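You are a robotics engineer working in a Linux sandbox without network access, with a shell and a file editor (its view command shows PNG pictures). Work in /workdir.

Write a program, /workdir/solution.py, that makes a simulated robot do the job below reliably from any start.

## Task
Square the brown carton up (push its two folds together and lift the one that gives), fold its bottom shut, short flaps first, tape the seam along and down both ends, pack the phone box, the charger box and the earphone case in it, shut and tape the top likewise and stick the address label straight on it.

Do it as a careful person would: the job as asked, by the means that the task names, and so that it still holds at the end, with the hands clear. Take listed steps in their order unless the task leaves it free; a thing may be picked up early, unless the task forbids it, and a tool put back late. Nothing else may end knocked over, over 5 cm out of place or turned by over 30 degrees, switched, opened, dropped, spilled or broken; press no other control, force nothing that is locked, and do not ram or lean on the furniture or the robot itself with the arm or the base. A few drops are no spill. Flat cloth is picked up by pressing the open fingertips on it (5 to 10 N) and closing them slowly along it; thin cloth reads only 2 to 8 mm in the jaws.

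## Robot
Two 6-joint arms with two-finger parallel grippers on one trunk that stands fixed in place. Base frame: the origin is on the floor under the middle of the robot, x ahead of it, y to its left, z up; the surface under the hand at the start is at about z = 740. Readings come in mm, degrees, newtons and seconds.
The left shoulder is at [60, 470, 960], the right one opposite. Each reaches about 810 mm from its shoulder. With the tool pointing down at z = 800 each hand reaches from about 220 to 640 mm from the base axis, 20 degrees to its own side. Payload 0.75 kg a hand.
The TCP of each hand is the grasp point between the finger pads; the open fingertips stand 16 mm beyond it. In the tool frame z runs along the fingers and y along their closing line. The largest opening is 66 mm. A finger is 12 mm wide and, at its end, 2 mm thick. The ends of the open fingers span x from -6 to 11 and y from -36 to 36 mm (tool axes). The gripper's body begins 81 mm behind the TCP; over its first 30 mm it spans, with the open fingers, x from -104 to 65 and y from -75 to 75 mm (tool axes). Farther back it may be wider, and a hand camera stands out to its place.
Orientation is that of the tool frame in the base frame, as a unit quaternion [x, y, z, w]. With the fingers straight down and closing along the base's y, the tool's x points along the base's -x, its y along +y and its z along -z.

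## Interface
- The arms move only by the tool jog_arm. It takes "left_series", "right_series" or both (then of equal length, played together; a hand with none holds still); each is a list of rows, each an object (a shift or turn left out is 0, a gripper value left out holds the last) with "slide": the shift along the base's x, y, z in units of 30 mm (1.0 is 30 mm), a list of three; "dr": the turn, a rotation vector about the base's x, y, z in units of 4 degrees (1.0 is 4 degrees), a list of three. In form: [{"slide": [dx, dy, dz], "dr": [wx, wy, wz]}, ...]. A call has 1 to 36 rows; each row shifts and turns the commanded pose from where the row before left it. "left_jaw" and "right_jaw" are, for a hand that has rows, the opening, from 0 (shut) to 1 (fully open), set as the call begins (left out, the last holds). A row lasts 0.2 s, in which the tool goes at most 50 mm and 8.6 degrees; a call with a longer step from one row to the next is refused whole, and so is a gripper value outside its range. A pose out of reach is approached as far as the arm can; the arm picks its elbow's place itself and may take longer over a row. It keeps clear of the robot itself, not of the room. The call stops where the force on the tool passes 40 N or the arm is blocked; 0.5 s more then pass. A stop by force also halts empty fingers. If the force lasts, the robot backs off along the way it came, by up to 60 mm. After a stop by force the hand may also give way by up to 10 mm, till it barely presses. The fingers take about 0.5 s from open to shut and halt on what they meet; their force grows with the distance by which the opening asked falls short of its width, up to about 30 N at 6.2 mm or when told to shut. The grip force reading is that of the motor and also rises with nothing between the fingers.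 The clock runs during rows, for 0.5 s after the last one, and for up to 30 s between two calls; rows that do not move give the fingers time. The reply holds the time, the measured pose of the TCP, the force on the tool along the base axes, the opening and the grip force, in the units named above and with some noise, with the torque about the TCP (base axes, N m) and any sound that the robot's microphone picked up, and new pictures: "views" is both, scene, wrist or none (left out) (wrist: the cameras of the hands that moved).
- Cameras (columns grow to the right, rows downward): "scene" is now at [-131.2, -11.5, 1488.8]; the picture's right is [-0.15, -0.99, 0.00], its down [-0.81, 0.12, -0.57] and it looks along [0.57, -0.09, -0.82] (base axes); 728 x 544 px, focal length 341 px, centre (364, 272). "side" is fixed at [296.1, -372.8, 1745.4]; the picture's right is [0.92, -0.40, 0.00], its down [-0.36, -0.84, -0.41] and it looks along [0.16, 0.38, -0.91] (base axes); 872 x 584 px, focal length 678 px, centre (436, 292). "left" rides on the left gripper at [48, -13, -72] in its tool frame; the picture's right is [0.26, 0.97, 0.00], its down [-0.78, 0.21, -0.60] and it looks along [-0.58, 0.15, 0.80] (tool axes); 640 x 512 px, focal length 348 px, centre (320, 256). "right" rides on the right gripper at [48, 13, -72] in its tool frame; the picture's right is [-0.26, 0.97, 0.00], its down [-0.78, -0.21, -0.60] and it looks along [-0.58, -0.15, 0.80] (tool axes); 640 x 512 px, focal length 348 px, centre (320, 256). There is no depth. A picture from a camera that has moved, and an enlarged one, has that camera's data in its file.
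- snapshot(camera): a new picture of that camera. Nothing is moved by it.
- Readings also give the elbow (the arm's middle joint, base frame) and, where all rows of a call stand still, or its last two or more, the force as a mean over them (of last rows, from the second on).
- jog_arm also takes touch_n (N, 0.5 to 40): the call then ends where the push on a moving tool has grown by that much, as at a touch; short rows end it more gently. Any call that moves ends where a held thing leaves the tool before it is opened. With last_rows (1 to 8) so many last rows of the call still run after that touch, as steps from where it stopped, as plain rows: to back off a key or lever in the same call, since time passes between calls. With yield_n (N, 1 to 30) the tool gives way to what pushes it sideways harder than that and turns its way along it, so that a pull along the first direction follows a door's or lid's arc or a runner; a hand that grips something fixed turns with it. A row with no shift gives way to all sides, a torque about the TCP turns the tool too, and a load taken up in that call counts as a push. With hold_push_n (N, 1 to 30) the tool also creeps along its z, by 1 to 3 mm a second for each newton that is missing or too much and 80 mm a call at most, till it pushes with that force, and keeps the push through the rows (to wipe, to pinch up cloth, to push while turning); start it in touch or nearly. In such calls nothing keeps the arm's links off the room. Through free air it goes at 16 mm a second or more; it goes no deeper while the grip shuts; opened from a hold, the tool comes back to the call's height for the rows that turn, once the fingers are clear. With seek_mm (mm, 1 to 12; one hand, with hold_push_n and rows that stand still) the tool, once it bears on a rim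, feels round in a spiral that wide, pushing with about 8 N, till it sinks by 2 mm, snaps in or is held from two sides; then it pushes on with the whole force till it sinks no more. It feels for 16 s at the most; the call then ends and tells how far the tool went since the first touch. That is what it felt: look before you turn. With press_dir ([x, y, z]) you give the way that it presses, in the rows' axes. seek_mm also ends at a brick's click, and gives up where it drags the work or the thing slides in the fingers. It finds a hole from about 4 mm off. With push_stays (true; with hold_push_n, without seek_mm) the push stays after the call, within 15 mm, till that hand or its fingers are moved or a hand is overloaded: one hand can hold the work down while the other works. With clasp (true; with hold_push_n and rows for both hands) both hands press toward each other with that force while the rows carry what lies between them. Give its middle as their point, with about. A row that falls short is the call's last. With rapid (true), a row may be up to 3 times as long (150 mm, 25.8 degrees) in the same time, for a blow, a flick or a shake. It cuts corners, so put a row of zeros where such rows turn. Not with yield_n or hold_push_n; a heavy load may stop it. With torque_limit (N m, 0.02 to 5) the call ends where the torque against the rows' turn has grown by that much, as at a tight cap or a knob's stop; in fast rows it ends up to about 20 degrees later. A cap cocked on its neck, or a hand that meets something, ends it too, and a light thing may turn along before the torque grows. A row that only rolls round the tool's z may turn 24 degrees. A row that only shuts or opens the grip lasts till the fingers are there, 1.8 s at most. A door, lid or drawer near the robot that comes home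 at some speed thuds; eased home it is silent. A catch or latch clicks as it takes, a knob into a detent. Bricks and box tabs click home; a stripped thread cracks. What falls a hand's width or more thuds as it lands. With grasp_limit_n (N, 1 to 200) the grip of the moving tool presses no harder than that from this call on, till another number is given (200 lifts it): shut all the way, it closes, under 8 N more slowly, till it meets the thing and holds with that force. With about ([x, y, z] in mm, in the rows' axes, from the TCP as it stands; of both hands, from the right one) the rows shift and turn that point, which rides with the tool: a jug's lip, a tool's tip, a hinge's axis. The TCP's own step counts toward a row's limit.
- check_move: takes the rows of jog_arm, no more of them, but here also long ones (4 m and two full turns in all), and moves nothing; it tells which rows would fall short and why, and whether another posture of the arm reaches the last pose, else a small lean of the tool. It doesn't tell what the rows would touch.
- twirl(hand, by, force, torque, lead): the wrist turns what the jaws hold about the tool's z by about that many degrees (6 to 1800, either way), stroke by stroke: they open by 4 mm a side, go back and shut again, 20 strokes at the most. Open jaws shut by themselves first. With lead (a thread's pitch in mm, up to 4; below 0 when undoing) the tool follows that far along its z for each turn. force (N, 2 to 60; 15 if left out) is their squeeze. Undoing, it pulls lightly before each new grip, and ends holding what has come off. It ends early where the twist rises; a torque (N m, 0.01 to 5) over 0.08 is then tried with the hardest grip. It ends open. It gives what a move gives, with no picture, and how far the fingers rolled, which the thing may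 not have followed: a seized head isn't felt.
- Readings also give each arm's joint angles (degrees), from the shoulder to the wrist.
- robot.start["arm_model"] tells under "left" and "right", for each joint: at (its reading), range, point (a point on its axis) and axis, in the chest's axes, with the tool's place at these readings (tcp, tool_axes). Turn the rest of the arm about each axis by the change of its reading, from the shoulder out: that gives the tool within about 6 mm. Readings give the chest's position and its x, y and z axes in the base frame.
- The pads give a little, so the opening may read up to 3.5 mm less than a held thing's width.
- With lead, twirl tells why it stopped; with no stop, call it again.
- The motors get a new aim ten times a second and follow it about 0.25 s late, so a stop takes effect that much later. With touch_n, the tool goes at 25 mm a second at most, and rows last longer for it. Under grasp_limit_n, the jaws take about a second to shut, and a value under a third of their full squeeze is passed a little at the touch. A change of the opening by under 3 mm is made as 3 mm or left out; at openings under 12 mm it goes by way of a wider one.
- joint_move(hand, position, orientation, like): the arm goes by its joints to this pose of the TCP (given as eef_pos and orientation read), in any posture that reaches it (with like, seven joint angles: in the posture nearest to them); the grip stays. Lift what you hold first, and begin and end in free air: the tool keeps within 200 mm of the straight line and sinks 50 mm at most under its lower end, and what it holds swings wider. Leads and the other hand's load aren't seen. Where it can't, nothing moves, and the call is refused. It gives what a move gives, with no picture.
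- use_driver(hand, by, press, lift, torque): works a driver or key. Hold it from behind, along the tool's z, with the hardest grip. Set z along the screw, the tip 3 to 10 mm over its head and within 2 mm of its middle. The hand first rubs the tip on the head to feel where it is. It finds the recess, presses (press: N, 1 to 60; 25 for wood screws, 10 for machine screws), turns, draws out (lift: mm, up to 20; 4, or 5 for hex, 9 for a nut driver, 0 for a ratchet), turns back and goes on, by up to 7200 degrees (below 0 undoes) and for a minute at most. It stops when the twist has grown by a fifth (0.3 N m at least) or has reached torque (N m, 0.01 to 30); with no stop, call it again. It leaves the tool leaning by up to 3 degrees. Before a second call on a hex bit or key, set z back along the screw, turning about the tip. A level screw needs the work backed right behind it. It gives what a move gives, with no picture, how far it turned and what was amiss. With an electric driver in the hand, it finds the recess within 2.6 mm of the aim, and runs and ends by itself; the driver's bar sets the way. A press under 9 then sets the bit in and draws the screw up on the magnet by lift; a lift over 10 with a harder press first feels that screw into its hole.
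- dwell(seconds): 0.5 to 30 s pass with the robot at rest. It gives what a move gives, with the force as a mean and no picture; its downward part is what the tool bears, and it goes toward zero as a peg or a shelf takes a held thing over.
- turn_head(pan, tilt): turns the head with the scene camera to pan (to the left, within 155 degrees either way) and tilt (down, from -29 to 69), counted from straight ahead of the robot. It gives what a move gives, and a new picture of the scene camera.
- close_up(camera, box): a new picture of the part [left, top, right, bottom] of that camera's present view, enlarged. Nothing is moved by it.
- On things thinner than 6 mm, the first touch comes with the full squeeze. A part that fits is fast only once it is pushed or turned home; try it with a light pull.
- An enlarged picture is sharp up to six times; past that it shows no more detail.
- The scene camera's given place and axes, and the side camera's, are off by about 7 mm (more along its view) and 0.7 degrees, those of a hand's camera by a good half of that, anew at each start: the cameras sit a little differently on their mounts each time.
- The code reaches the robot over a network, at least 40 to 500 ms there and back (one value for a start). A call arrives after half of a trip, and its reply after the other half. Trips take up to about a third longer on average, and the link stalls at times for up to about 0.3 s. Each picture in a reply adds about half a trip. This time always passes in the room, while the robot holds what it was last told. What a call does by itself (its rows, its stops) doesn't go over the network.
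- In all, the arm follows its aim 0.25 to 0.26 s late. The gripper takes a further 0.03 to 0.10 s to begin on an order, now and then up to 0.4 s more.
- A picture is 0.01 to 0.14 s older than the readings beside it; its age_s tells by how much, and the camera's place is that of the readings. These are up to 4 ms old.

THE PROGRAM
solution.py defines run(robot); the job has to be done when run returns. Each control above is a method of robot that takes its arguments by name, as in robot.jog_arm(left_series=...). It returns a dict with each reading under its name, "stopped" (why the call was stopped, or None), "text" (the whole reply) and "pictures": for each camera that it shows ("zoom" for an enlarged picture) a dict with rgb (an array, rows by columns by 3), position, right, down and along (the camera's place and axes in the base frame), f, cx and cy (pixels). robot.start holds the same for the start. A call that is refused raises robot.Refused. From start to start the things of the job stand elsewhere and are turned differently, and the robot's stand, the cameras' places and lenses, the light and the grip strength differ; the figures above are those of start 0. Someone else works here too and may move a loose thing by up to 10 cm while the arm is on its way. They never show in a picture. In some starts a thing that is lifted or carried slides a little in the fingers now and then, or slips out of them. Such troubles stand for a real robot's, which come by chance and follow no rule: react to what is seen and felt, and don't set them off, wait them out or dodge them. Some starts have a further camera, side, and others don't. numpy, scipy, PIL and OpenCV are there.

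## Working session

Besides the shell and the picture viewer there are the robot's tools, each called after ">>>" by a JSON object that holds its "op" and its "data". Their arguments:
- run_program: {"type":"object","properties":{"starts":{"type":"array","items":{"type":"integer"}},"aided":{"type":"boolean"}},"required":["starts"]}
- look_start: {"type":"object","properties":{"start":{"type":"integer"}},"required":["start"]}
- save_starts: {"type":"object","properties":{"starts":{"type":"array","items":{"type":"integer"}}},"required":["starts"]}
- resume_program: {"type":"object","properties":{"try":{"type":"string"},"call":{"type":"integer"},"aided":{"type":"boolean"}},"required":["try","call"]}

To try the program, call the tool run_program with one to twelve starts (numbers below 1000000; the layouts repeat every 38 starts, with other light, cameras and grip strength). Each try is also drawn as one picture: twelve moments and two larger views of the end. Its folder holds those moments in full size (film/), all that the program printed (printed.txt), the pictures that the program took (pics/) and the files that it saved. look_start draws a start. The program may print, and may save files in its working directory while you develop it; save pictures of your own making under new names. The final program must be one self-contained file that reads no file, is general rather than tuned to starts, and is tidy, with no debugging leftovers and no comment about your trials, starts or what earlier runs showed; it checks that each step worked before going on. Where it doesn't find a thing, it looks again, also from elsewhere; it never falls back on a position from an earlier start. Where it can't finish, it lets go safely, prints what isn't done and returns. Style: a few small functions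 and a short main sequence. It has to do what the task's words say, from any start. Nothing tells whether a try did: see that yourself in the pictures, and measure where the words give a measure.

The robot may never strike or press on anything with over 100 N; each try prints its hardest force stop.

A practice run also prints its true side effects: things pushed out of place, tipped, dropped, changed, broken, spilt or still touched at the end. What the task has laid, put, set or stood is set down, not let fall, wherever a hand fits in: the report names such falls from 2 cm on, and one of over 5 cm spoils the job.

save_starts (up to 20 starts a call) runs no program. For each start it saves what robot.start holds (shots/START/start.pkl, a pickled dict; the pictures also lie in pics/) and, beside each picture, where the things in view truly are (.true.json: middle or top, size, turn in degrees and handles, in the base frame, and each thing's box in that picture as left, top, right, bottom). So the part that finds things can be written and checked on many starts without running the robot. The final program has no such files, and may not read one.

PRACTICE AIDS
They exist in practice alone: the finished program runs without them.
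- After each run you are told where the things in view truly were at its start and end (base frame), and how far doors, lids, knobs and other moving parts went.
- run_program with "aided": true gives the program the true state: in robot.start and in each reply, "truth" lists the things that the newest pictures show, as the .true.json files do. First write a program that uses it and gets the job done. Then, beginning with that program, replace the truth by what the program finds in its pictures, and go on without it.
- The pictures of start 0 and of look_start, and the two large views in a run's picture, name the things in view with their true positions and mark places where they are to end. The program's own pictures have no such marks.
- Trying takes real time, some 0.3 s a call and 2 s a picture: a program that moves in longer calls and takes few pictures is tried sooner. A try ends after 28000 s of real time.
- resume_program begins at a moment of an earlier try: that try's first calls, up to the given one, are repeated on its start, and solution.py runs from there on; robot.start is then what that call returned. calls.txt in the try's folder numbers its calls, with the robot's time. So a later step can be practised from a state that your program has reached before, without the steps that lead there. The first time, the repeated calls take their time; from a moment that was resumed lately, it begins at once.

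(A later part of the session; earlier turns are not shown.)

```bash
cd /workdir; ls; ls src x dev; wc -l src/*
```

```text
__pycache__
camerr.py
dev
dry.py
hd.sh
lay.py
mk.py
mk.sh
mont.py
ortho.py
pics
runs
shots
solution.py
src
start0
tab.py
tmp
x
z.sh
dev:
c.py
e1.py
e10.py
e11.py
e12.py
e13.py
e14.py
e15.py
e16.py
e17.py
e18.py
e19.py
e2.py
e20.py
e21.py
e22.py
e3.py
e4.py
e5.py
e6.py
e7.py
e8.py
e9.py
g.py
lib.py
s.py
wrap.py

src:
ORDER
core.py
flaps.py
goods.py
square.py

x:
a1.py
a2.py
f1.py
f2.py
load.py
m1.py
p1.py
p2.py
p3.py
p4.py
s1.py
s2.py
s3.py
s4.py
util.py
wrap.py
    1 src/ORDER
  365 src/core.py
   80 src/flaps.py
  134 src/goods.py
  126 src/square.py
  706 total
```

```bash
cd /workdir; cat src/core.py
```

```text
"""Squares a flat carton up, tapes its bottom, packs it, tapes its top and labels it."""
import math
from collections import namedtuple

import cv2
import numpy as np
from scipy.optimize import least_squares
from scipy.spatial.transform import Rotation

X, Y, Z = np.eye(3)
ZERO = np.zeros(3)
TABLE = 740.0


class Trouble(Exception):
    """A step did not work out."""


# ---------------------------------------------------------------- geometry

# A place, an orientation, and the force that the hand is to exert there.
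Pose = namedtuple('Pose', 'p R force', defaults=(ZERO,))
# A block on the table: the middle of its base, the way of its length, and its length, width and height.
Thing = namedtuple('Thing', 'centre along size')


def vec(*values):
    return np.array(values, float)


def norm(v):
    return float(np.linalg.norm(v))


def unit(v):
    return np.asarray(v, float) / norm(v)


def sin(degrees):
    return math.sin(math.radians(degrees))


def cos(degrees):
    return math.cos(math.radians(degrees))


def wrap(degrees, period=360):
    return (degrees + period / 2) % period - period / 2


def level(yaw):
    """The horizontal direction with this yaw."""
    return vec(cos(yaw), sin(yaw), 0)


def yaw_of(v):
    return math.degrees(math.atan2(v[1], v[0]))


def at_height(p, z):
    return vec(p[0], p[1], z)


def turn(axis, degrees):
    return Rotation.from_rotvec(unit(axis) * math.radians(degrees)).as_matrix()


def turn_between(a, b):
    """Rotation vector in degrees that takes orientation a to b."""
    return np.degrees(Rotation.from_matrix(b @ a.T).as_rotvec())


def frame(z, x=None, y=None):
    """The orientation with this z axis whose x or y axis is nearest to the one given."""
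    z = unit(z)
    x = unit(np.cross(np.cross(z, x) if y is None else y, z))
    return np.c_[x, np.cross(z, x), z]


def blend(a, b, s):
    R = Rotation.from_rotvec(np.radians(turn_between(a.R, b.R)) * s).as_matrix() @ a.R
    return Pose(a.p + s * (b.p - a.p), R, a.force + s * (b.force - a.force))


def shifted(pose, shift, force=ZERO):
    return Pose(pose.p + shift, pose.R, force)


def distances(points, thing):
    """How far points are from a thing."""
    local = (points - thing.centre) @ np.c_[thing.along, np.cross(Z, thing.along), Z]
    beyond = np.c_[np.abs(local[:, :2]) - np.divide(thing.size[:2], 2), local[:, 2] - thing.size[2]]
    return np.linalg.norm(np.maximum(beyond, 0), axis=1) + np.minimum(beyond.max(1), 0)


# ---------------------------------------------------------------- arms

SHOULDER = vec(60, -470, 960)       # of the right arm; the left one is its mirror image
UPPER_ARM, FOREARM, HAND, ELBOW_SET = 305.9, 300.0, 200.0, 11.31
JOINT_LOW = vec(-173, -102, 28, -173, -103, -173)
JOINT_HIGH = vec(173, 68, 176, 173, 124, 173)
STIFFNESS = vec(1.5, 2.6, 2.9, 0.9, 1.8, 0.17) * 1000       # N mm per degree
FRICTION = vec(0.1, 0.62, 0.45, 0.2, 0.26, 0.2)             # degrees by which a moving joint trails
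SAG = 5.5                                                   # N of its own weight that the arm does not make up for
FINGERTIPS = Pose(vec(0, 0, 16), np.eye(3))
# Balls that make up a hand without its fingers: x, y, z in the tool frame, and radius.
HAND_BALLS = np.array([(0, -60, -96, 16), (0, 60, -96, 16), (0, -25, -100, 22), (0, 25, -100, 22), (46, 0, -78, 22),
                       (-55, 0, -102, 22), (-102, 0, -112, 26), (0, 0, -145, 36), (0, 0, -200, 34)], float)


class Arm:
    """Kinematics of one arm, and the aims that make its soft joints follow a path and press as asked.

    Poses are those of the working frame: the fingertips, or the part of a held thing that does the work.
    """

    def __init__(self, name):
        self.name = name
        self.side = 1 if name == 'left' else -1
        self.mirror = np.diag([1.0, -self.side, 1.0])
        self.work = FINGERTIPS
        self.load = 0.0
        self.force = ZERO
        self.way = np.zeros(6)
        self.leads = np.array([-FRICTION, FRICTION])
        self.joints = self.goal = self.aim = self.width = None

    def tcp(self, q):
        upper, fore = 90 - q[1] - ELBOW_SET, 90 - q[1] - q[2]
        wrist = (level(q[0]) * (UPPER_ARM * cos(upper) + FOREARM * cos(fore))
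                 + Z * (UPPER_ARM * sin(upper) + FOREARM * sin(fore)))
        T = (Rotation.from_euler('ZY', [q[0], -fore], degrees=True)
             * Rotation.from_euler('XYX', q[3:], degrees=True)).as_matrix()
        R = np.c_[-T[:, 2], T[:, 1], T[:, 0]]
        return Pose(self.mirror @ (SHOULDER + wrist + HAND * R[:, 2]), self.mirror @ R @ self.mirror)

    def pose_at(self, q):
        p, R, _ = self.tcp(q)
        return Pose(p + R @ self.work.p, R @ self.work.R)

    @property
    def pose(self):
        """Where the working frame is."""
        return self.pose_at(self.joints)

    @property
    def target(self):
        """Where the working frame was last sent."""
        return self.pose_at(self.goal)._replace(force=self.force)

    def postures(self, pose):
        """The joint angles, within their ranges, that put the working frame at this pose."""
        R = pose.R @ self.work.R.T
        wrist = self.mirror @ (pose.p - R @ self.work.p - HAND * R[:, 2]) - SHOULDER
        span, out = norm(wrist), norm(wrist[:2])
        if not 60 < span < UPPER_ARM + FOREARM:
            return []
        upper = math.atan2(wrist[2], out) + math.acos((UPPER_ARM ** 2 + span ** 2 - FOREARM ** 2) / (2 * UPPER_ARM * span))
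        fore = math.degrees(math.atan2(wrist[2] - UPPER_ARM * math.sin(upper), out - UPPER_ARM * math.cos(upper)))
        q1, q2 = yaw_of(wrist), 90 - math.degrees(upper) - ELBOW_SET
        R = self.mirror @ R @ self.mirror
        T = Rotation.from_euler('ZY', [q1, -fore], degrees=True).as_matrix().T @ np.c_[R[:, 2], R[:, 1], -R[:, 0]]
        q4, q6 = yaw_of((-T[2, 0], T[1, 0])), yaw_of((T[0, 2], T[0, 1]))
        q5 = math.degrees(math.acos(np.clip(T[0, 0], -1, 1)))
        both = [vec(q1, q2, 90 - fore - q2, *w) for w in ((q4, q5, q6), (wrap(q4 + 180), -q5, wrap(q6 + 180)))]
        return [q for q in both if np.all(q > JOINT_LOW) and np.all(q < JOINT_HIGH)]

    def nearest(self, pose, q, within=360):
        found = [c for c in self.postures(pose) if np.abs(c - q).max() < within]
        if not found:
            raise Trouble(f'the {self.name} hand cannot reach {np.round(pose.p)}')
        return min(found, key=lambda c: np.abs(c - q).sum())

    def reaches(self, pose):
        """Whether the arm gets there with its elbow still well bent."""
        return any(q[2] > 48 for q in self.postures(pose))

    def homeward(self, point):
        """The horizontal direction from a point to the shoulder."""
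        return unit(at_height(self.mirror @ SHOULDER - point, 0))

    def raised(self, pose, height):
        """A pose this far above another, tipped toward the shoulder if it can't be reached otherwise."""
        axis = np.cross(Z, self.homeward(pose.p))
        poses = [Pose(pose.p + height * Z, turn(axis, lean) @ pose.R) for lean in range(0, 45, 4)]
        return next(filter(self.reaches, poses), poses[0])

    def clearance(self, pose, things, opening):
        """The least room between the hand, at this pose and with its fingers that far apart, and things."""
        fingers = [(0, side * (opening / 2 + 0.1 * back), 16 - back, 3 + 0.17 * back) for side in (-1, 1) for back in (2, 25, 55)]
        balls = np.vstack([HAND_BALLS, fingers])
        R = pose.R @ self.work.R.T
        points = pose.p + (balls[:, :3] - self.work.p) @ R.T
        return min([(distances(points, thing) - balls[:, 3]).min() for thing in things], default=math.inf)

    def levers(self, q, point):
        """Shift in mm, per radian of each joint, of a point fixed in the tool frame."""
        places = [self.tcp(q + 0.01 * step) for step in np.vstack([np.zeros(6), np.eye(6)])]
        places = np.array([p + R @ point for p, R, _ in places])
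        return (places[1:] - places[0]) / math.radians(0.01)

    def lead_to(self, q, force):
        """The aim for the next row: ahead of q by what friction, weight and the wanted force take up."""
        step = q - self.goal
        self.way = np.clip(self.way + step / 0.08, -1, 1)
        self.goal, self.force = q, force
        torque = self.levers(q, vec(0, 0, -0.7 * HAND))[:, 2] * SAG
        if self.load or force.any():
            torque += self.levers(q, self.work.p) @ force + self.levers(q, self.work.p / 2)[:, 2] * self.load
        return self.tcp(q + (self.leads * [1 - self.way, 1 + self.way]).sum(0) / 2 + torque / STIFFNESS)

    def learn(self):
        """Takes from what the joints are off by, in free air, how far ahead their aims have to be."""
        error = self.goal - self.joints
        self.leads = self.leads + error * np.array([self.way < -0.5, self.way > 0.5])
        self.leads = np.clip(self.leads, -3 * FRICTION - 0.5, 3 * FRICTION + 0.5)
        self.way = np.where(np.abs(error) > 0.1, np.sign(error), self.way)

    def lag(self):
        """How far the working frame is short of where it was sent."""
        return self.target.p - self.pose.p


def row_count(a, b, mm, degrees):
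    return max(1, math.ceil(max(norm(b.p - a.p) / mm, norm(turn_between(a.R, b.R)) / degrees,
                                norm(b.force - a.force) / 3) - 1e-6))


class Rig:
    """The robot, with moves along poses for one arm or both."""

    def __init__(self, robot):
        self.robot = robot
        self.left, self.right = self.arms = Arm('left'), Arm('right')
        self.heard = []
        self.obstacles = []
        self.read(robot.start)
        for arm in self.arms:
            self.restart(arm)
            arm.aim = Pose(arm.aim.p + 8 * Z, frame(-Z, y=Y))

    def read(self, reply):
        for arm in self.arms:
            if arm.name + '_width' in reply:
                arm.joints = np.delete(vec(*reply[arm.name + '_joint angles']), 2)
                arm.width = reply[arm.name + '_width']
        for line in reply['text'].split('\n'):
            if line.startswith('heard:'):
                self.heard += line[6:].replace(',', ' ').split()
        return reply

    def call(self, control, **arguments):
        try:
            return self.read(getattr(self.robot, control)(**arguments))
        except self.robot.Refused as refusal:
            raise Trouble(f'{control} was refused: {refusal}')

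    @staticmethod
    def restart(arm):
        """After a stop the controller goes on from where the arm is."""
        arm.goal, arm.aim, arm.force = arm.joints, arm.tcp(arm.joints), ZERO
        arm.way = np.zeros(6)

    def move(self, paths, speed=25, jaws=None, rest=0, **options):
        """Takes the arms along their paths, {arm: pose or poses}, in step; speed is in mm a row."""
        paths = {arm: [path] if isinstance(path, Pose) else list(path) for arm, path in paths.items()}
        here = {arm: arm.target for arm in paths}
        tracks = {arm: [(arm.goal, arm.force)] for arm in paths}
        for i in range(max(map(len, paths.values()))):
            there = {arm: path[min(i, len(path) - 1)] for arm, path in paths.items()}
            rows = max(row_count(here[arm], there[arm], speed, min(6, 2 + speed / 5)) for arm in paths)
            for arm, track in tracks.items():
                for row in range(1, rows + 1):
                    pose = blend(here[arm], there[arm], row / rows)
                    track.append((arm.nearest(pose, track[-1][0], within=50), pose.force))
            here = there
        self.play({arm: track[1:] + track[-1:] * rest for arm, track in tracks.items()}, jaws, **options)

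    def route(self, arm, pose, opening):
        """Joint angles, a row apart, on the lowest way to a pose that keeps the hand off the obstacles."""
        def room(q):
            return arm.clearance(arm.pose_at(q), self.obstacles, opening)

        end = arm.nearest(pose, arm.goal * vec(1, 1, 1, 0, 0, 0) + vec(0, 0, 0, 0, 60, 0))
        routes = []
        for height in (0, 40, 80, 130, 190):
            try:
                stops = [arm.goal] + [arm.nearest(arm.raised(arm.pose_at(q), height), q) for q in (arm.goal, end) if height] + [end]
            except Trouble:
                break
            route = [a + (b - a) * s for a, b in zip(stops, stops[1:])
                     for s in np.linspace(0, 1, 2 + int(np.abs((b - a) / vec(4, 4, 4, 7, 7, 8)).max()))[1:]]
            routes.append((min(map(room, route)), route))
            if routes[-1][0] > min(25, room(arm.goal) - 2, room(end) - 2):
                break
        return max(routes, key=lambda route: route[0])[1]

    def swing(self, poses, jaws=None):
        """Takes the arms through free air to their poses, {arm: pose}."""
        routes = {arm: self.route(arm, pose, max(arm.width, (jaws or {}).get(arm, 0))) for arm, pose in poses.items()}
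        rows = max(map(len, routes.values()))
        self.play({arm: [(route[min(row, len(route) - 1)], ZERO) for row in range(rows)] for arm, route in routes.items()}, jaws)

    def play(self, tracks, jaws=None, **options):
        """Sends rows that lead the arms through their tracks of (joint angles, force)."""
        series = {arm: [] for arm in tracks}
        for steps in zip(*tracks.values()):
            aims = {arm: arm.lead_to(*step) for arm, step in zip(tracks, steps)}
            parts = max(row_count(arm.aim, aim, 48, 8.3) for arm, aim in aims.items())
            for arm, aim in aims.items():
                series[arm] += parts * [{'slide': list((aim.p - arm.aim.p) / 30 / parts),
                                         'dr': list(turn_between(arm.aim.R, aim.R) / 4 / parts)}]
                arm.aim = aim
        options.update({arm.name + '_jaw': float(np.clip(mm / 66, 0, 1)) for arm, mm in (jaws or {}).items()})
        for first in range(0, max(map(len, series.values())), 36):
            reply = self.call('jog_arm', **{arm.name + '_series': rows[first:first + 36]
                                            for arm, rows in series.items()}, **options)
            if reply['stopped'] or 'out of reach' in reply['text']:
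                for arm in self.arms if reply['stopped'] else tracks:
                    self.restart(arm)
                raise Trouble(reply['stopped'] or 'an arm was in its own way or the other one\'s')

    def settle(self, *arms, within=1.5):
        """Corrects what the arms, in free air, are off by."""
        for _ in range(3):
            off = [arm for arm in arms if norm(arm.lag()) > within]
            if not off:
                break
            for arm in off:
                arm.learn()
            self.play({arm: [(arm.goal, arm.force)] for arm in off})

    def reach(self, paths, **options):
        self.move(paths, **options)
        self.settle(*paths)

    def feel(self, ways, most=30):
        """Edges the arms on the way they came, {arm: direction}, until each is held up; tells whether all were."""
        trails = {arm: [arm.pose.p @ way] for arm, way in ways.items()}
        for _ in range(int(most / 3)):
            self.move({arm: shifted(arm.target, 3 * ways[arm], arm.force) for arm in trails})
            for arm, trail in list(trails.items()):
                trail.append(arm.pose.p @ ways[arm])
                if len(trail) > 2 and trail[-1] - trail[-3] < 2.2:
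                    del trails[arm]
            if not trails:
                return True
        return False

    def grip(self, arm, opening, **options):
        """Sets the opening in mm and gives the fingers time."""
        self.play({arm: [(arm.goal, arm.force)] * 4}, {arm: opening}, **options)

    def retire(self):
        """Takes both hands up and aside, out of the head's view of the table."""
        self.swing({arm: Pose(vec(280, 520 * arm.side, 1060), frame(-Z, x=-X)) for arm in self.arms})

    def wait(self, seconds):
        self.call('dwell', seconds=seconds)


def leaning(toward, lean, x=None, y=None):
    """Fingers down, with the hand tipped toward this horizontal direction."""
    return frame(-Z * cos(lean) - toward * sin(lean), x=x, y=y)
```

```bash
cd /workdir; cat src/square.py src/flaps.py src/goods.py
```

```text
# ---------------------------------------------------------------- squaring up

LONG, SHORT, WALL, FLAP, CARD = 220.0, 150.0, 96.0, 76.0, 3.3      # inner sizes of the carton, and its thickness
SEAM = level(137)                                                  # how the seam runs while the carton is worked on


def work_spot(scene):
    x = max(372, scene.edge + 85)
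    return vec(x, -SHOULDER[1] - math.sqrt(655 ** 2 - (x - SHOULDER[0]) ** 2), TABLE)


def flat_goal(scene):
    """Where the flat carton is squared up: on the table, and with room for a hand between it and the tape gun."""
    return vec(max(375, scene.edge + 70), max(-190, (scene.gun.p + scene.gun.R @ GUN_HANDLE)[1] + 340), TABLE)


def ramp(x, *points):
    """Piecewise linear in x, through points given as x, y, x, y, ..."""
    return float(np.interp(x, points[::2], points[1::2]))


def in_step(moments):
    """A list of {arm: pose} as {arm: list of poses}."""
    return {arm: [moment[arm] for moment in moments] for arm in moments[0]}


def drag_points(rig, stops):
    """For each hand, its poses on a point of the flat carton that it reaches at all stops; None if there is none."""
    options = {arm: [] for arm in rig.arms}
    for arm in rig.arms:
        for length in np.linspace(-160, 160, 9):
            for width in np.linspace(-100, 100, 5):
                points = [centre + along * length + np.cross(along, Z) * width + 12 * Z for centre, along in stops]
                home = arm.homeward(points[0])
                poses = [Pose(p, leaning(home, 35 if arm is rig.left else 22, x=home)) for p in points]
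                if all(pose.p[0] > 290 and arm.reaches(pose) for pose in poses):
                    options[arm].append(poses)

    def merit(pair):
        left, right = (np.array([pose.p for pose in poses]) for poses in pair)
        off_middle = norm(at_height((left[0] + right[0]) / 2 - stops[0][0], 0))
        return min(norm(left[0] - right[0]), 300) - off_middle if np.all((left - right)[:, 1] > 170) else -math.inf

    best = max(((a, b) for a in options[rig.left] for b in options[rig.right]), key=merit, default=None)
    return dict(zip(rig.arms, best)) if best and merit(best) > 0 else None


def drag_flat(rig, centre, along, goal):
    """Slides the flat carton, under both hands' fingertips, toward lying across the table at goal."""
    swing = wrap(90 - yaw_of(along))
    for part in (1, 0.7, 0.5, 0.3, 0.15):
        paths = drag_points(rig, [(centre + (goal - centre) * s, turn(Z, swing * s) @ along) for s in np.linspace(0, part, 6)])
        if paths:
            break
    else:
        raise Trouble('the flat carton is out of reach')
    rig.swing({arm: shifted(path[0], 110 * Z) for arm, path in paths.items()}, jaws={rig.left: 0, rig.right: 0})
    rig.move({arm: shifted(path[0], 12 * Z) for arm, path in paths.items()})
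    rig.move({arm: shifted(path[0], ZERO, -4 * Z) for arm, path in paths.items()}, speed=8)
    rig.move({arm: [shifted(b, ZERO, 1.6 * (b.p - a.p) / max(norm(b.p - a.p), 4) - 4 * Z) for a, b in zip(path, path[1:])]
              for arm, path in paths.items()}, speed=12)
    rig.move({arm: [path[-1], shifted(path[-1], 110 * Z)] for arm, path in paths.items()})


def at_folds(rig, corner, along, angle=0.0, tilt=0.0, force=0.0, out=0.0, up=0.0):
    """Both hands at the folds of the tube that is open by angle and stands on its lower corner, tilted."""
    left = corner + LONG * (along * cos(tilt) + Z * sin(tilt))
    right = corner + SHORT * (Z * sin(angle - tilt) - along * cos(angle - tilt))
    push = force * unit(left - right)
    lean_left, lean_right = ramp(left[2] - TABLE, 5, 29, 45, 48), ramp(angle, 7, 28, 40, 40)
    return {rig.left: Pose(left + along * out + Z * up, leaning(along, lean_left, x=np.cross(Z, along)), -push * min(1, tilt / 4)),
            rig.right: Pose(right - along * (out + 5) + Z * (up + 3), leaning(-along, lean_right, x=-along), push)}


def squeeze_open(rig, centre, along, hover=0.5):
    """Pushes the folds together, lifting the right one, until the tube is bent well past square."""
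    left, right = rig.arms
    corner = centre - along * (LONG - SHORT) / 2
    rig.move(at_folds(rig, corner, along, out=13, up=75), jaws={left: 0, right: 30})
    rig.reach(at_folds(rig, corner, along, out=13, up=40))
    rig.move(at_folds(rig, corner, along, out=13, up=9), speed=15)
    rig.feel({left: -Z, right: -Z})
    start = Pose(right.pose.p + hover * Z, right.target.R)
    rig.move({right: [start, shifted(start, along * ((left.pose.p - start.p) @ along - LONG - SHORT + 8))]}, speed=6)
    rig.move({right: Pose(right.pose.p, start.R, 10 * along)}, speed=4)
    errors = {arm: arm.pose.p - pose.p for arm, pose in at_folds(rig, corner, along).items()}
    closed = norm(left.pose.p - right.pose.p)

    def hands(*state, **offsets):
        return {arm: shifted(pose, errors[arm], pose.force) for arm, pose in at_folds(rig, corner, along, *state, **offsets).items()}

    for angle, force in ((3, 13), (7, 14), (7, 26), (15, 15)):
        rig.move({right: hands(angle, 0, force)[right]}, speed=5)
    rig.move(in_step([hands(a, ramp(a, 15, 0, 125, 35), ramp(a, 30, 11, 60, 5)) for a in (22, 30, 50, 70, 90, 110, 128)]), speed=8)
    rig.wait(30)
    rig.move(in_step([hands(120, 22, 2), hands(108, 11), hands(92, 4), hands(85, 2, out=5)]), speed=8)
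    rig.move(hands(90, out=40, up=40), speed=12)


def stand_on_top_flaps(rig, base, along, spot):
    """Takes the lying tube, whose lower wall has its middle at base, by its upper bottom flap and stands it bottom up."""
    hand, away = rig.right, np.cross(along, Z)
    pinch = base - away * (WALL / 2 + FLAP - 34) + Z * (SHORT + 1.5 * CARD)
    height = WALL + 2 * FLAP - 34

    def pitched(degrees):
        return frame(away * cos(degrees) - Z * sin(degrees), x=-along)

    R = pitched(28)
    before = Pose(pinch - 75 * R[:, 2], R)
    rig.move({rig.left: shifted(rig.left.target, vec(0, 60, 150)), hand: shifted(hand.target, vec(0, -20, 170))})
    rig.swing({hand: shifted(before, 60 * Z)}, jaws={hand: 66})
    rig.reach({hand: before})
    rig.move({hand: Pose(pinch - 8 * Z, R)}, speed=15)
    rig.move({hand: Pose(pinch + 8 * Z, R)}, jaws={hand: 0}, speed=4, rest=2)
    hanging = at_height(spot + 20 * X, TABLE + height + 30)
    rig.move({hand: [Pose(pinch + (hanging - pinch) * s + Z * 50 * sin(180 * s), pitched(28 + 62 * s))
                     for s in np.linspace(0.1, 1, 10)]}, speed=15)
    start, swing = hanging - away * SHORT / 2, wrap(yaw_of(-SEAM) - yaw_of(along))
    path = [Pose(start + (at_height(spot, start[2]) - start) * s + turn(Z, swing * s) @ away * (SHORT + CARD) / 2,
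                 turn(Z, swing * s) @ pitched(90)) for s in np.linspace(0.1, 1, 10)]
    rig.reach({hand: path})
    rig.move({hand: shifted(path[-1], -32 * Z, -Z)}, speed=6)
    rig.grip(hand, 40)
    rig.move({hand: shifted(path[-1], 60 * Z)}, speed=15)

# ---------------------------------------------------------------- flaps

# A standing carton: the middle of its upper rim, at the height of the long flaps' hinges, and the way of its seam.
Box = namedtuple('Box', 'top along')


def hinge_of(box, outward):
    """The middle of the hinge of the flap on this side."""
    if abs(outward @ box.along) > 0.7:
        return box.top + outward * (LONG + CARD) / 2 - 4 * Z
    return box.top + outward * (SHORT + CARD) / 2


def pinching(box, outward, toward, angle, radius):
    """A hand round a flap that is folded in by angle; the hand is tipped along the hinge, toward one side."""
    offset, lean = (72, 40) if abs(toward @ box.along) > 0.7 else (-33, 25)
    tilt = turn(np.cross(outward, Z), angle)
    return Pose(hinge_of(box, outward) + toward * offset + tilt @ Z * radius, tilt @ leaning(toward, lean, x=toward))


def on_flap(box, outward, angle, radius, R, gap=0.0, moment=0.0):
    """Fingertips on the outside of a flap that is folded in by angle, bearing on it with this moment."""
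    normal = Z * sin(angle) + outward * cos(angle)
    clear = CARD / 2 + 6 * abs(R[:, 0] @ normal) + gap
    return Pose(hinge_of(box, outward) + (Z * cos(angle) - outward * sin(angle)) * radius + normal * clear, R, -normal * moment / radius)


def break_crease(rig, box, goal, side):
    """Pinches the flap on one side (degrees from the seam), draws the carton to its goal and bends the flap in.

    A fresh crease is so stiff that a push would only skew or shift the carton.
    """
    hand, toward, most = (rig.left, 0, 50) if side % 180 else (rig.right, 90, 58)

    def pose(where, angle, radius=44):
        return pinching(where, turn(Z, side) @ where.along, turn(Z, toward) @ where.along, angle, radius)

    rig.swing({hand: pose(box, 0, 115)}, jaws={hand: 60})
    rig.reach({hand: pose(box, 0)}, speed=15)
    rig.grip(hand, 0)
    rig.move({hand: [pose(goal, angle) for angle in np.linspace(0, most, 4)]}, speed=12, rest=3); flaps(rig,'bent',END)
    rig.move({hand: pose(goal, most / 2)}, speed=15)
    rig.grip(hand, 30)
    rig.move({hand: [pose(goal, most / 2, 100), pose(goal, 15, 125)]}); flaps(rig,'free',END)


def fold_short_flaps(rig, box):
    """Folds both short flaps in at once, and creases them past level so that they stay down."""
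    def hands(angle, radius, **bearing):
        return {arm: on_flap(box, box.along * arm.side, angle, radius,
                             leaning(box.along * arm.side, ramp(angle, 60, 24 if arm is rig.left else 14, 135, 14), x=box.along), **bearing)
                for arm in rig.arms}

    rig.swing({arm: arm.raised(pose, 45) for arm, pose in hands(0, 55, gap=15).items()}, jaws={rig.left: 66, rig.right: 66})
    rig.reach(hands(0, 55, gap=15))
    rig.move(in_step([hands(angle, 55, moment=2.5 * (angle - 15)) for angle in (15, 40, 65, 90)]), speed=12, rest=2)
    rig.move(in_step([hands(65, 55), hands(40, 55, gap=6)]), speed=15)
    rig.reach(hands(40, 32, gap=6), jaws={rig.left: 0, rig.right: 0}, rest=2)
    rig.move(in_step([hands(angle, 32, moment=2.5 * (angle - 40)) for angle in (65, 90, 115, 140)]), speed=12); flaps(rig,'deep',END)
    rig.wait(30)
    rig.wait(20)
    rig.move(in_step([hands(110, 32), hands(70, 32), hands(45, 32, gap=30)]), speed=15); flaps(rig,'free',END)


def fold_long_flaps(rig, box):
    """Folds both long flaps in at once."""
    def hands(angle, **bearing):
        poses = {}
        for arm in rig.arms:
            outward = np.cross(box.along, Z) * arm.side
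            toward = unit(outward + box.along * arm.side)
            poses[arm] = on_flap(box, outward, angle, 48, leaning(toward, 55, x=toward), **bearing)
        return poses

    rig.swing(hands(0, gap=35), jaws={rig.left: 0, rig.right: 0})
    rig.reach(hands(10, gap=10)); flaps(rig,'ready',END)
    for a in (40,65,90):
        rig.move(in_step([hands(x,moment=4*(x-20)) for x in (a-12,a)]), speed=12); flaps(rig,a,END)
    rig.wait(15)
    rig.move(in_step([hands(70), hands(40), hands(20, gap=30)]), speed=15); flaps(rig,'free',END)
# ---------------------------------------------------------------- goods

PACKING_LEAN, PACKING_HOLD = 18, {'phone box': -28, 'charger box': 14, 'earphone case': 0}


def outline(thing, margin=0.0):
    (x, y), (c, s) = thing.centre[:2], thing.along[:2]
    length, width = thing.size[0] / 2 + margin, thing.size[1] / 2 + margin
    return np.float32([(x + c * length * i - s * width * j, y + s * length * i + c * width * j)
                       for i, j in ((1, 1), (-1, 1), (-1, -1), (1, -1))])


def overlap(thing, others, margin=0.0):
    """The area that a thing, grown by margin, shares with others."""
    own = outline(thing, margin)
    return sum(cv2.intersectConvexConvex(own, outline(other))[0] for other in others)


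def usable(arm, pose, width, scene):
    """Whether a hand, with its fingers that far apart, gets down to this pose past the label feeder."""
    toward = unit(at_height(pose.R[:, 0], 0))
    hand = [Thing(pose.p + toward * (3 - 20 * pose.R[:, 2] @ toward), toward, (36, width + 45)), Thing(pose.p + toward * 60, toward, (90, 50))]
    return sum(overlap(part, scene.feeder) for part in hand) < 50 and all(arm.reaches(shifted(pose, Z * up)) for up in (0, 80))


def grip_on(good, way, lean, offset=0.0):
    """Fingertips either side of a good, the hand tipped toward one of its ends (way is 1 or -1)."""
    toward = good.along * way
    return Pose(at_height(good.centre + toward * offset, TABLE + 6 + lean / 8), leaning(toward, lean, x=toward))


def ways_to_grip(arm, good, scene, lean, offset=0.0):
    ways = sorted((1, -1), key=lambda way: -way * good.along @ arm.homeward(good.centre))
    return [way for way in ways if usable(arm, grip_on(good, way, lean, offset), good.size[1] + 16, scene)]


def packing_grip(rig, name, good, scene):
    """The right hand's grip for lowering this good into the carton; None if it can't be had where the good lies."""
    for way in ways_to_grip(rig.right, good, scene, PACKING_LEAN, PACKING_HOLD[name]):
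        return grip_on(good, way, PACKING_LEAN, PACKING_HOLD[name])
    return None


def take(rig, arm, good, pose):
    """Picks a good up; tells whether it is in the hand."""
    width = good.size[1]
    rig.swing({arm: shifted(pose, 130 * Z)}, jaws={arm: width + 16})
    rig.reach({arm: shifted(pose, Z * (good.size[2] + 15))})
    rig.move({arm: pose}, speed=10); rig.show('at good', arm)
    rig.grip(arm, 0, grasp_limit_n=18)
    rig.move({arm: shifted(pose, 80 * Z)}, speed=15); rig.show('lifted', arm)
    return abs(arm.width - width) < 7


def carry(rig, arm, good, source, target):
    if take(rig, arm, good, source):
        rig.swing({arm: shifted(target, 80 * Z)})
        rig.reach({arm: shifted(target, 30 * Z)})
        rig.move({arm: shifted(target, -2 * Z)}, speed=8); rig.show('put', arm)
        rig.grip(arm, good.size[1] + 14, grasp_limit_n=200)
        rig.move({arm: shifted(target, 100 * Z)})


def slide(rig, arm, good, source, target):
    rig.swing({arm: shifted(source, 90 * Z)}, jaws={arm: 0})
    rig.reach({arm: shifted(source, 35 * Z)})
    rig.move({arm: shifted(source, 8 * Z)})
    if rig.feel({arm: -Z}, most=21):
        shift = target.p - source.p
        rig.move({arm: [Pose(arm.pose.p, source.R, -3 * Z), Pose(arm.pose.p + shift, source.R, 1.5 * unit(shift) - 3 * Z)]}, speed=8)
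    rig.move({arm: shifted(arm.target, 90 * Z)})


def free_places(good, scene, in_use):
    """Where on the table a good could lie, the nearest places first."""
    others = [other for other in scene.goods.values() if other is not good] + scene.feeder
    spots = [vec(x, y, TABLE) for x in np.arange(scene.edge + 35, 585, 10) for y in np.arange(-260, scene.mat, 10)]
    for spot in sorted(spots, key=lambda spot: norm(spot - good.centre)):
        for along in (good.along, X, Y, level(45), level(135)):
            place = Thing(spot, along, good.size)
            corners = outline(place)
            if (corners[:, 0].min() > scene.edge + 8 and corners[:, 1].max() < scene.mat + 12
                    and not overlap(place, in_use, 6) and not overlap(place, others, 14)):
                yield place


def plan_shift(rig, name, scene, in_use, suits):
    """How to get a good to a free place that suits: (carry or slide, arm, good, from, to); None if there is no way."""
    good = scene.goods[name]
    grips = [(arm, way, lean) for lean in (10, 20, 30) for arm in rig.arms for way in ways_to_grip(arm, good, scene, lean)]
    others = [other for other in scene.goods.values() if other is not good] + scene.feeder + [scene.carton]
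    for place in free_places(good, scene, in_use):
        if grips and suits(place):
            for arm, way, lean in grips:
                for there in ways_to_grip(arm, place, scene, lean):
                    return carry, arm, good, grip_on(good, way, lean), grip_on(place, there, lean)
        elif not grips and place.along is good.along and can_grip(rig, place, scene):
            if any(overlap(good._replace(centre=centre), others) > 30 for centre in np.linspace(good.centre, place.centre, 8)[2:]):
                continue
            for arm in rig.arms:
                home = arm.homeward(good.centre)
                poses = [Pose(thing.centre + Z * good.size[2], leaning(home, 45, x=home)) for thing in (good, place)]
                if all(usable(arm, pose, 0, scene) for pose in poses):
                    return (slide, arm, good, *poses)
    return None


def can_grip(rig, good, scene):
    return any(ways_to_grip(arm, good._replace(centre=good.centre + shift), scene, 20)
               for arm in rig.arms for shift in [-12 * arm.homeward(good.centre)])


def zones_in_use(scene):
    """Where the carton and the hands will be before the goods are packed."""
    flat, goal = scene.carton, flat_goal(scene)
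    sweep = [Thing(flat.centre + (goal - flat.centre) * s, turn(Z, wrap(90 - yaw_of(flat.along)) * s) @ flat.along, flat.size)
             for s in np.linspace(0.2, 1, 5)]
    return sweep + [Thing(goal, Y, (400, 260)), Thing(goal + 215 * Y, Y, (90, 50)),
                    Thing(work_spot(scene) + 15 * SEAM, SEAM, (290, 190))]


def plan_clearing(rig, scene):
    """The next shift that clears the room for the carton; None if it is clear or can't be made any clearer."""
    in_use = zones_in_use(scene)
    in_the_way = [name for name, good in scene.goods.items() if overlap(good, in_use) > 20]
    for name in in_the_way:
        plan = plan_shift(rig, name, scene, in_use + [scene.carton], lambda place: True)
        if plan:
            return plan
    for name, good in scene.goods.items() if in_the_way else ():
        plan = name not in in_the_way and plan_shift(rig, name, scene, in_use + [scene.carton], lambda place: place.centre[0] + place.centre[1] > good.centre[0] + good.centre[1] + 30)
        if plan:
            return plan
    return None
```

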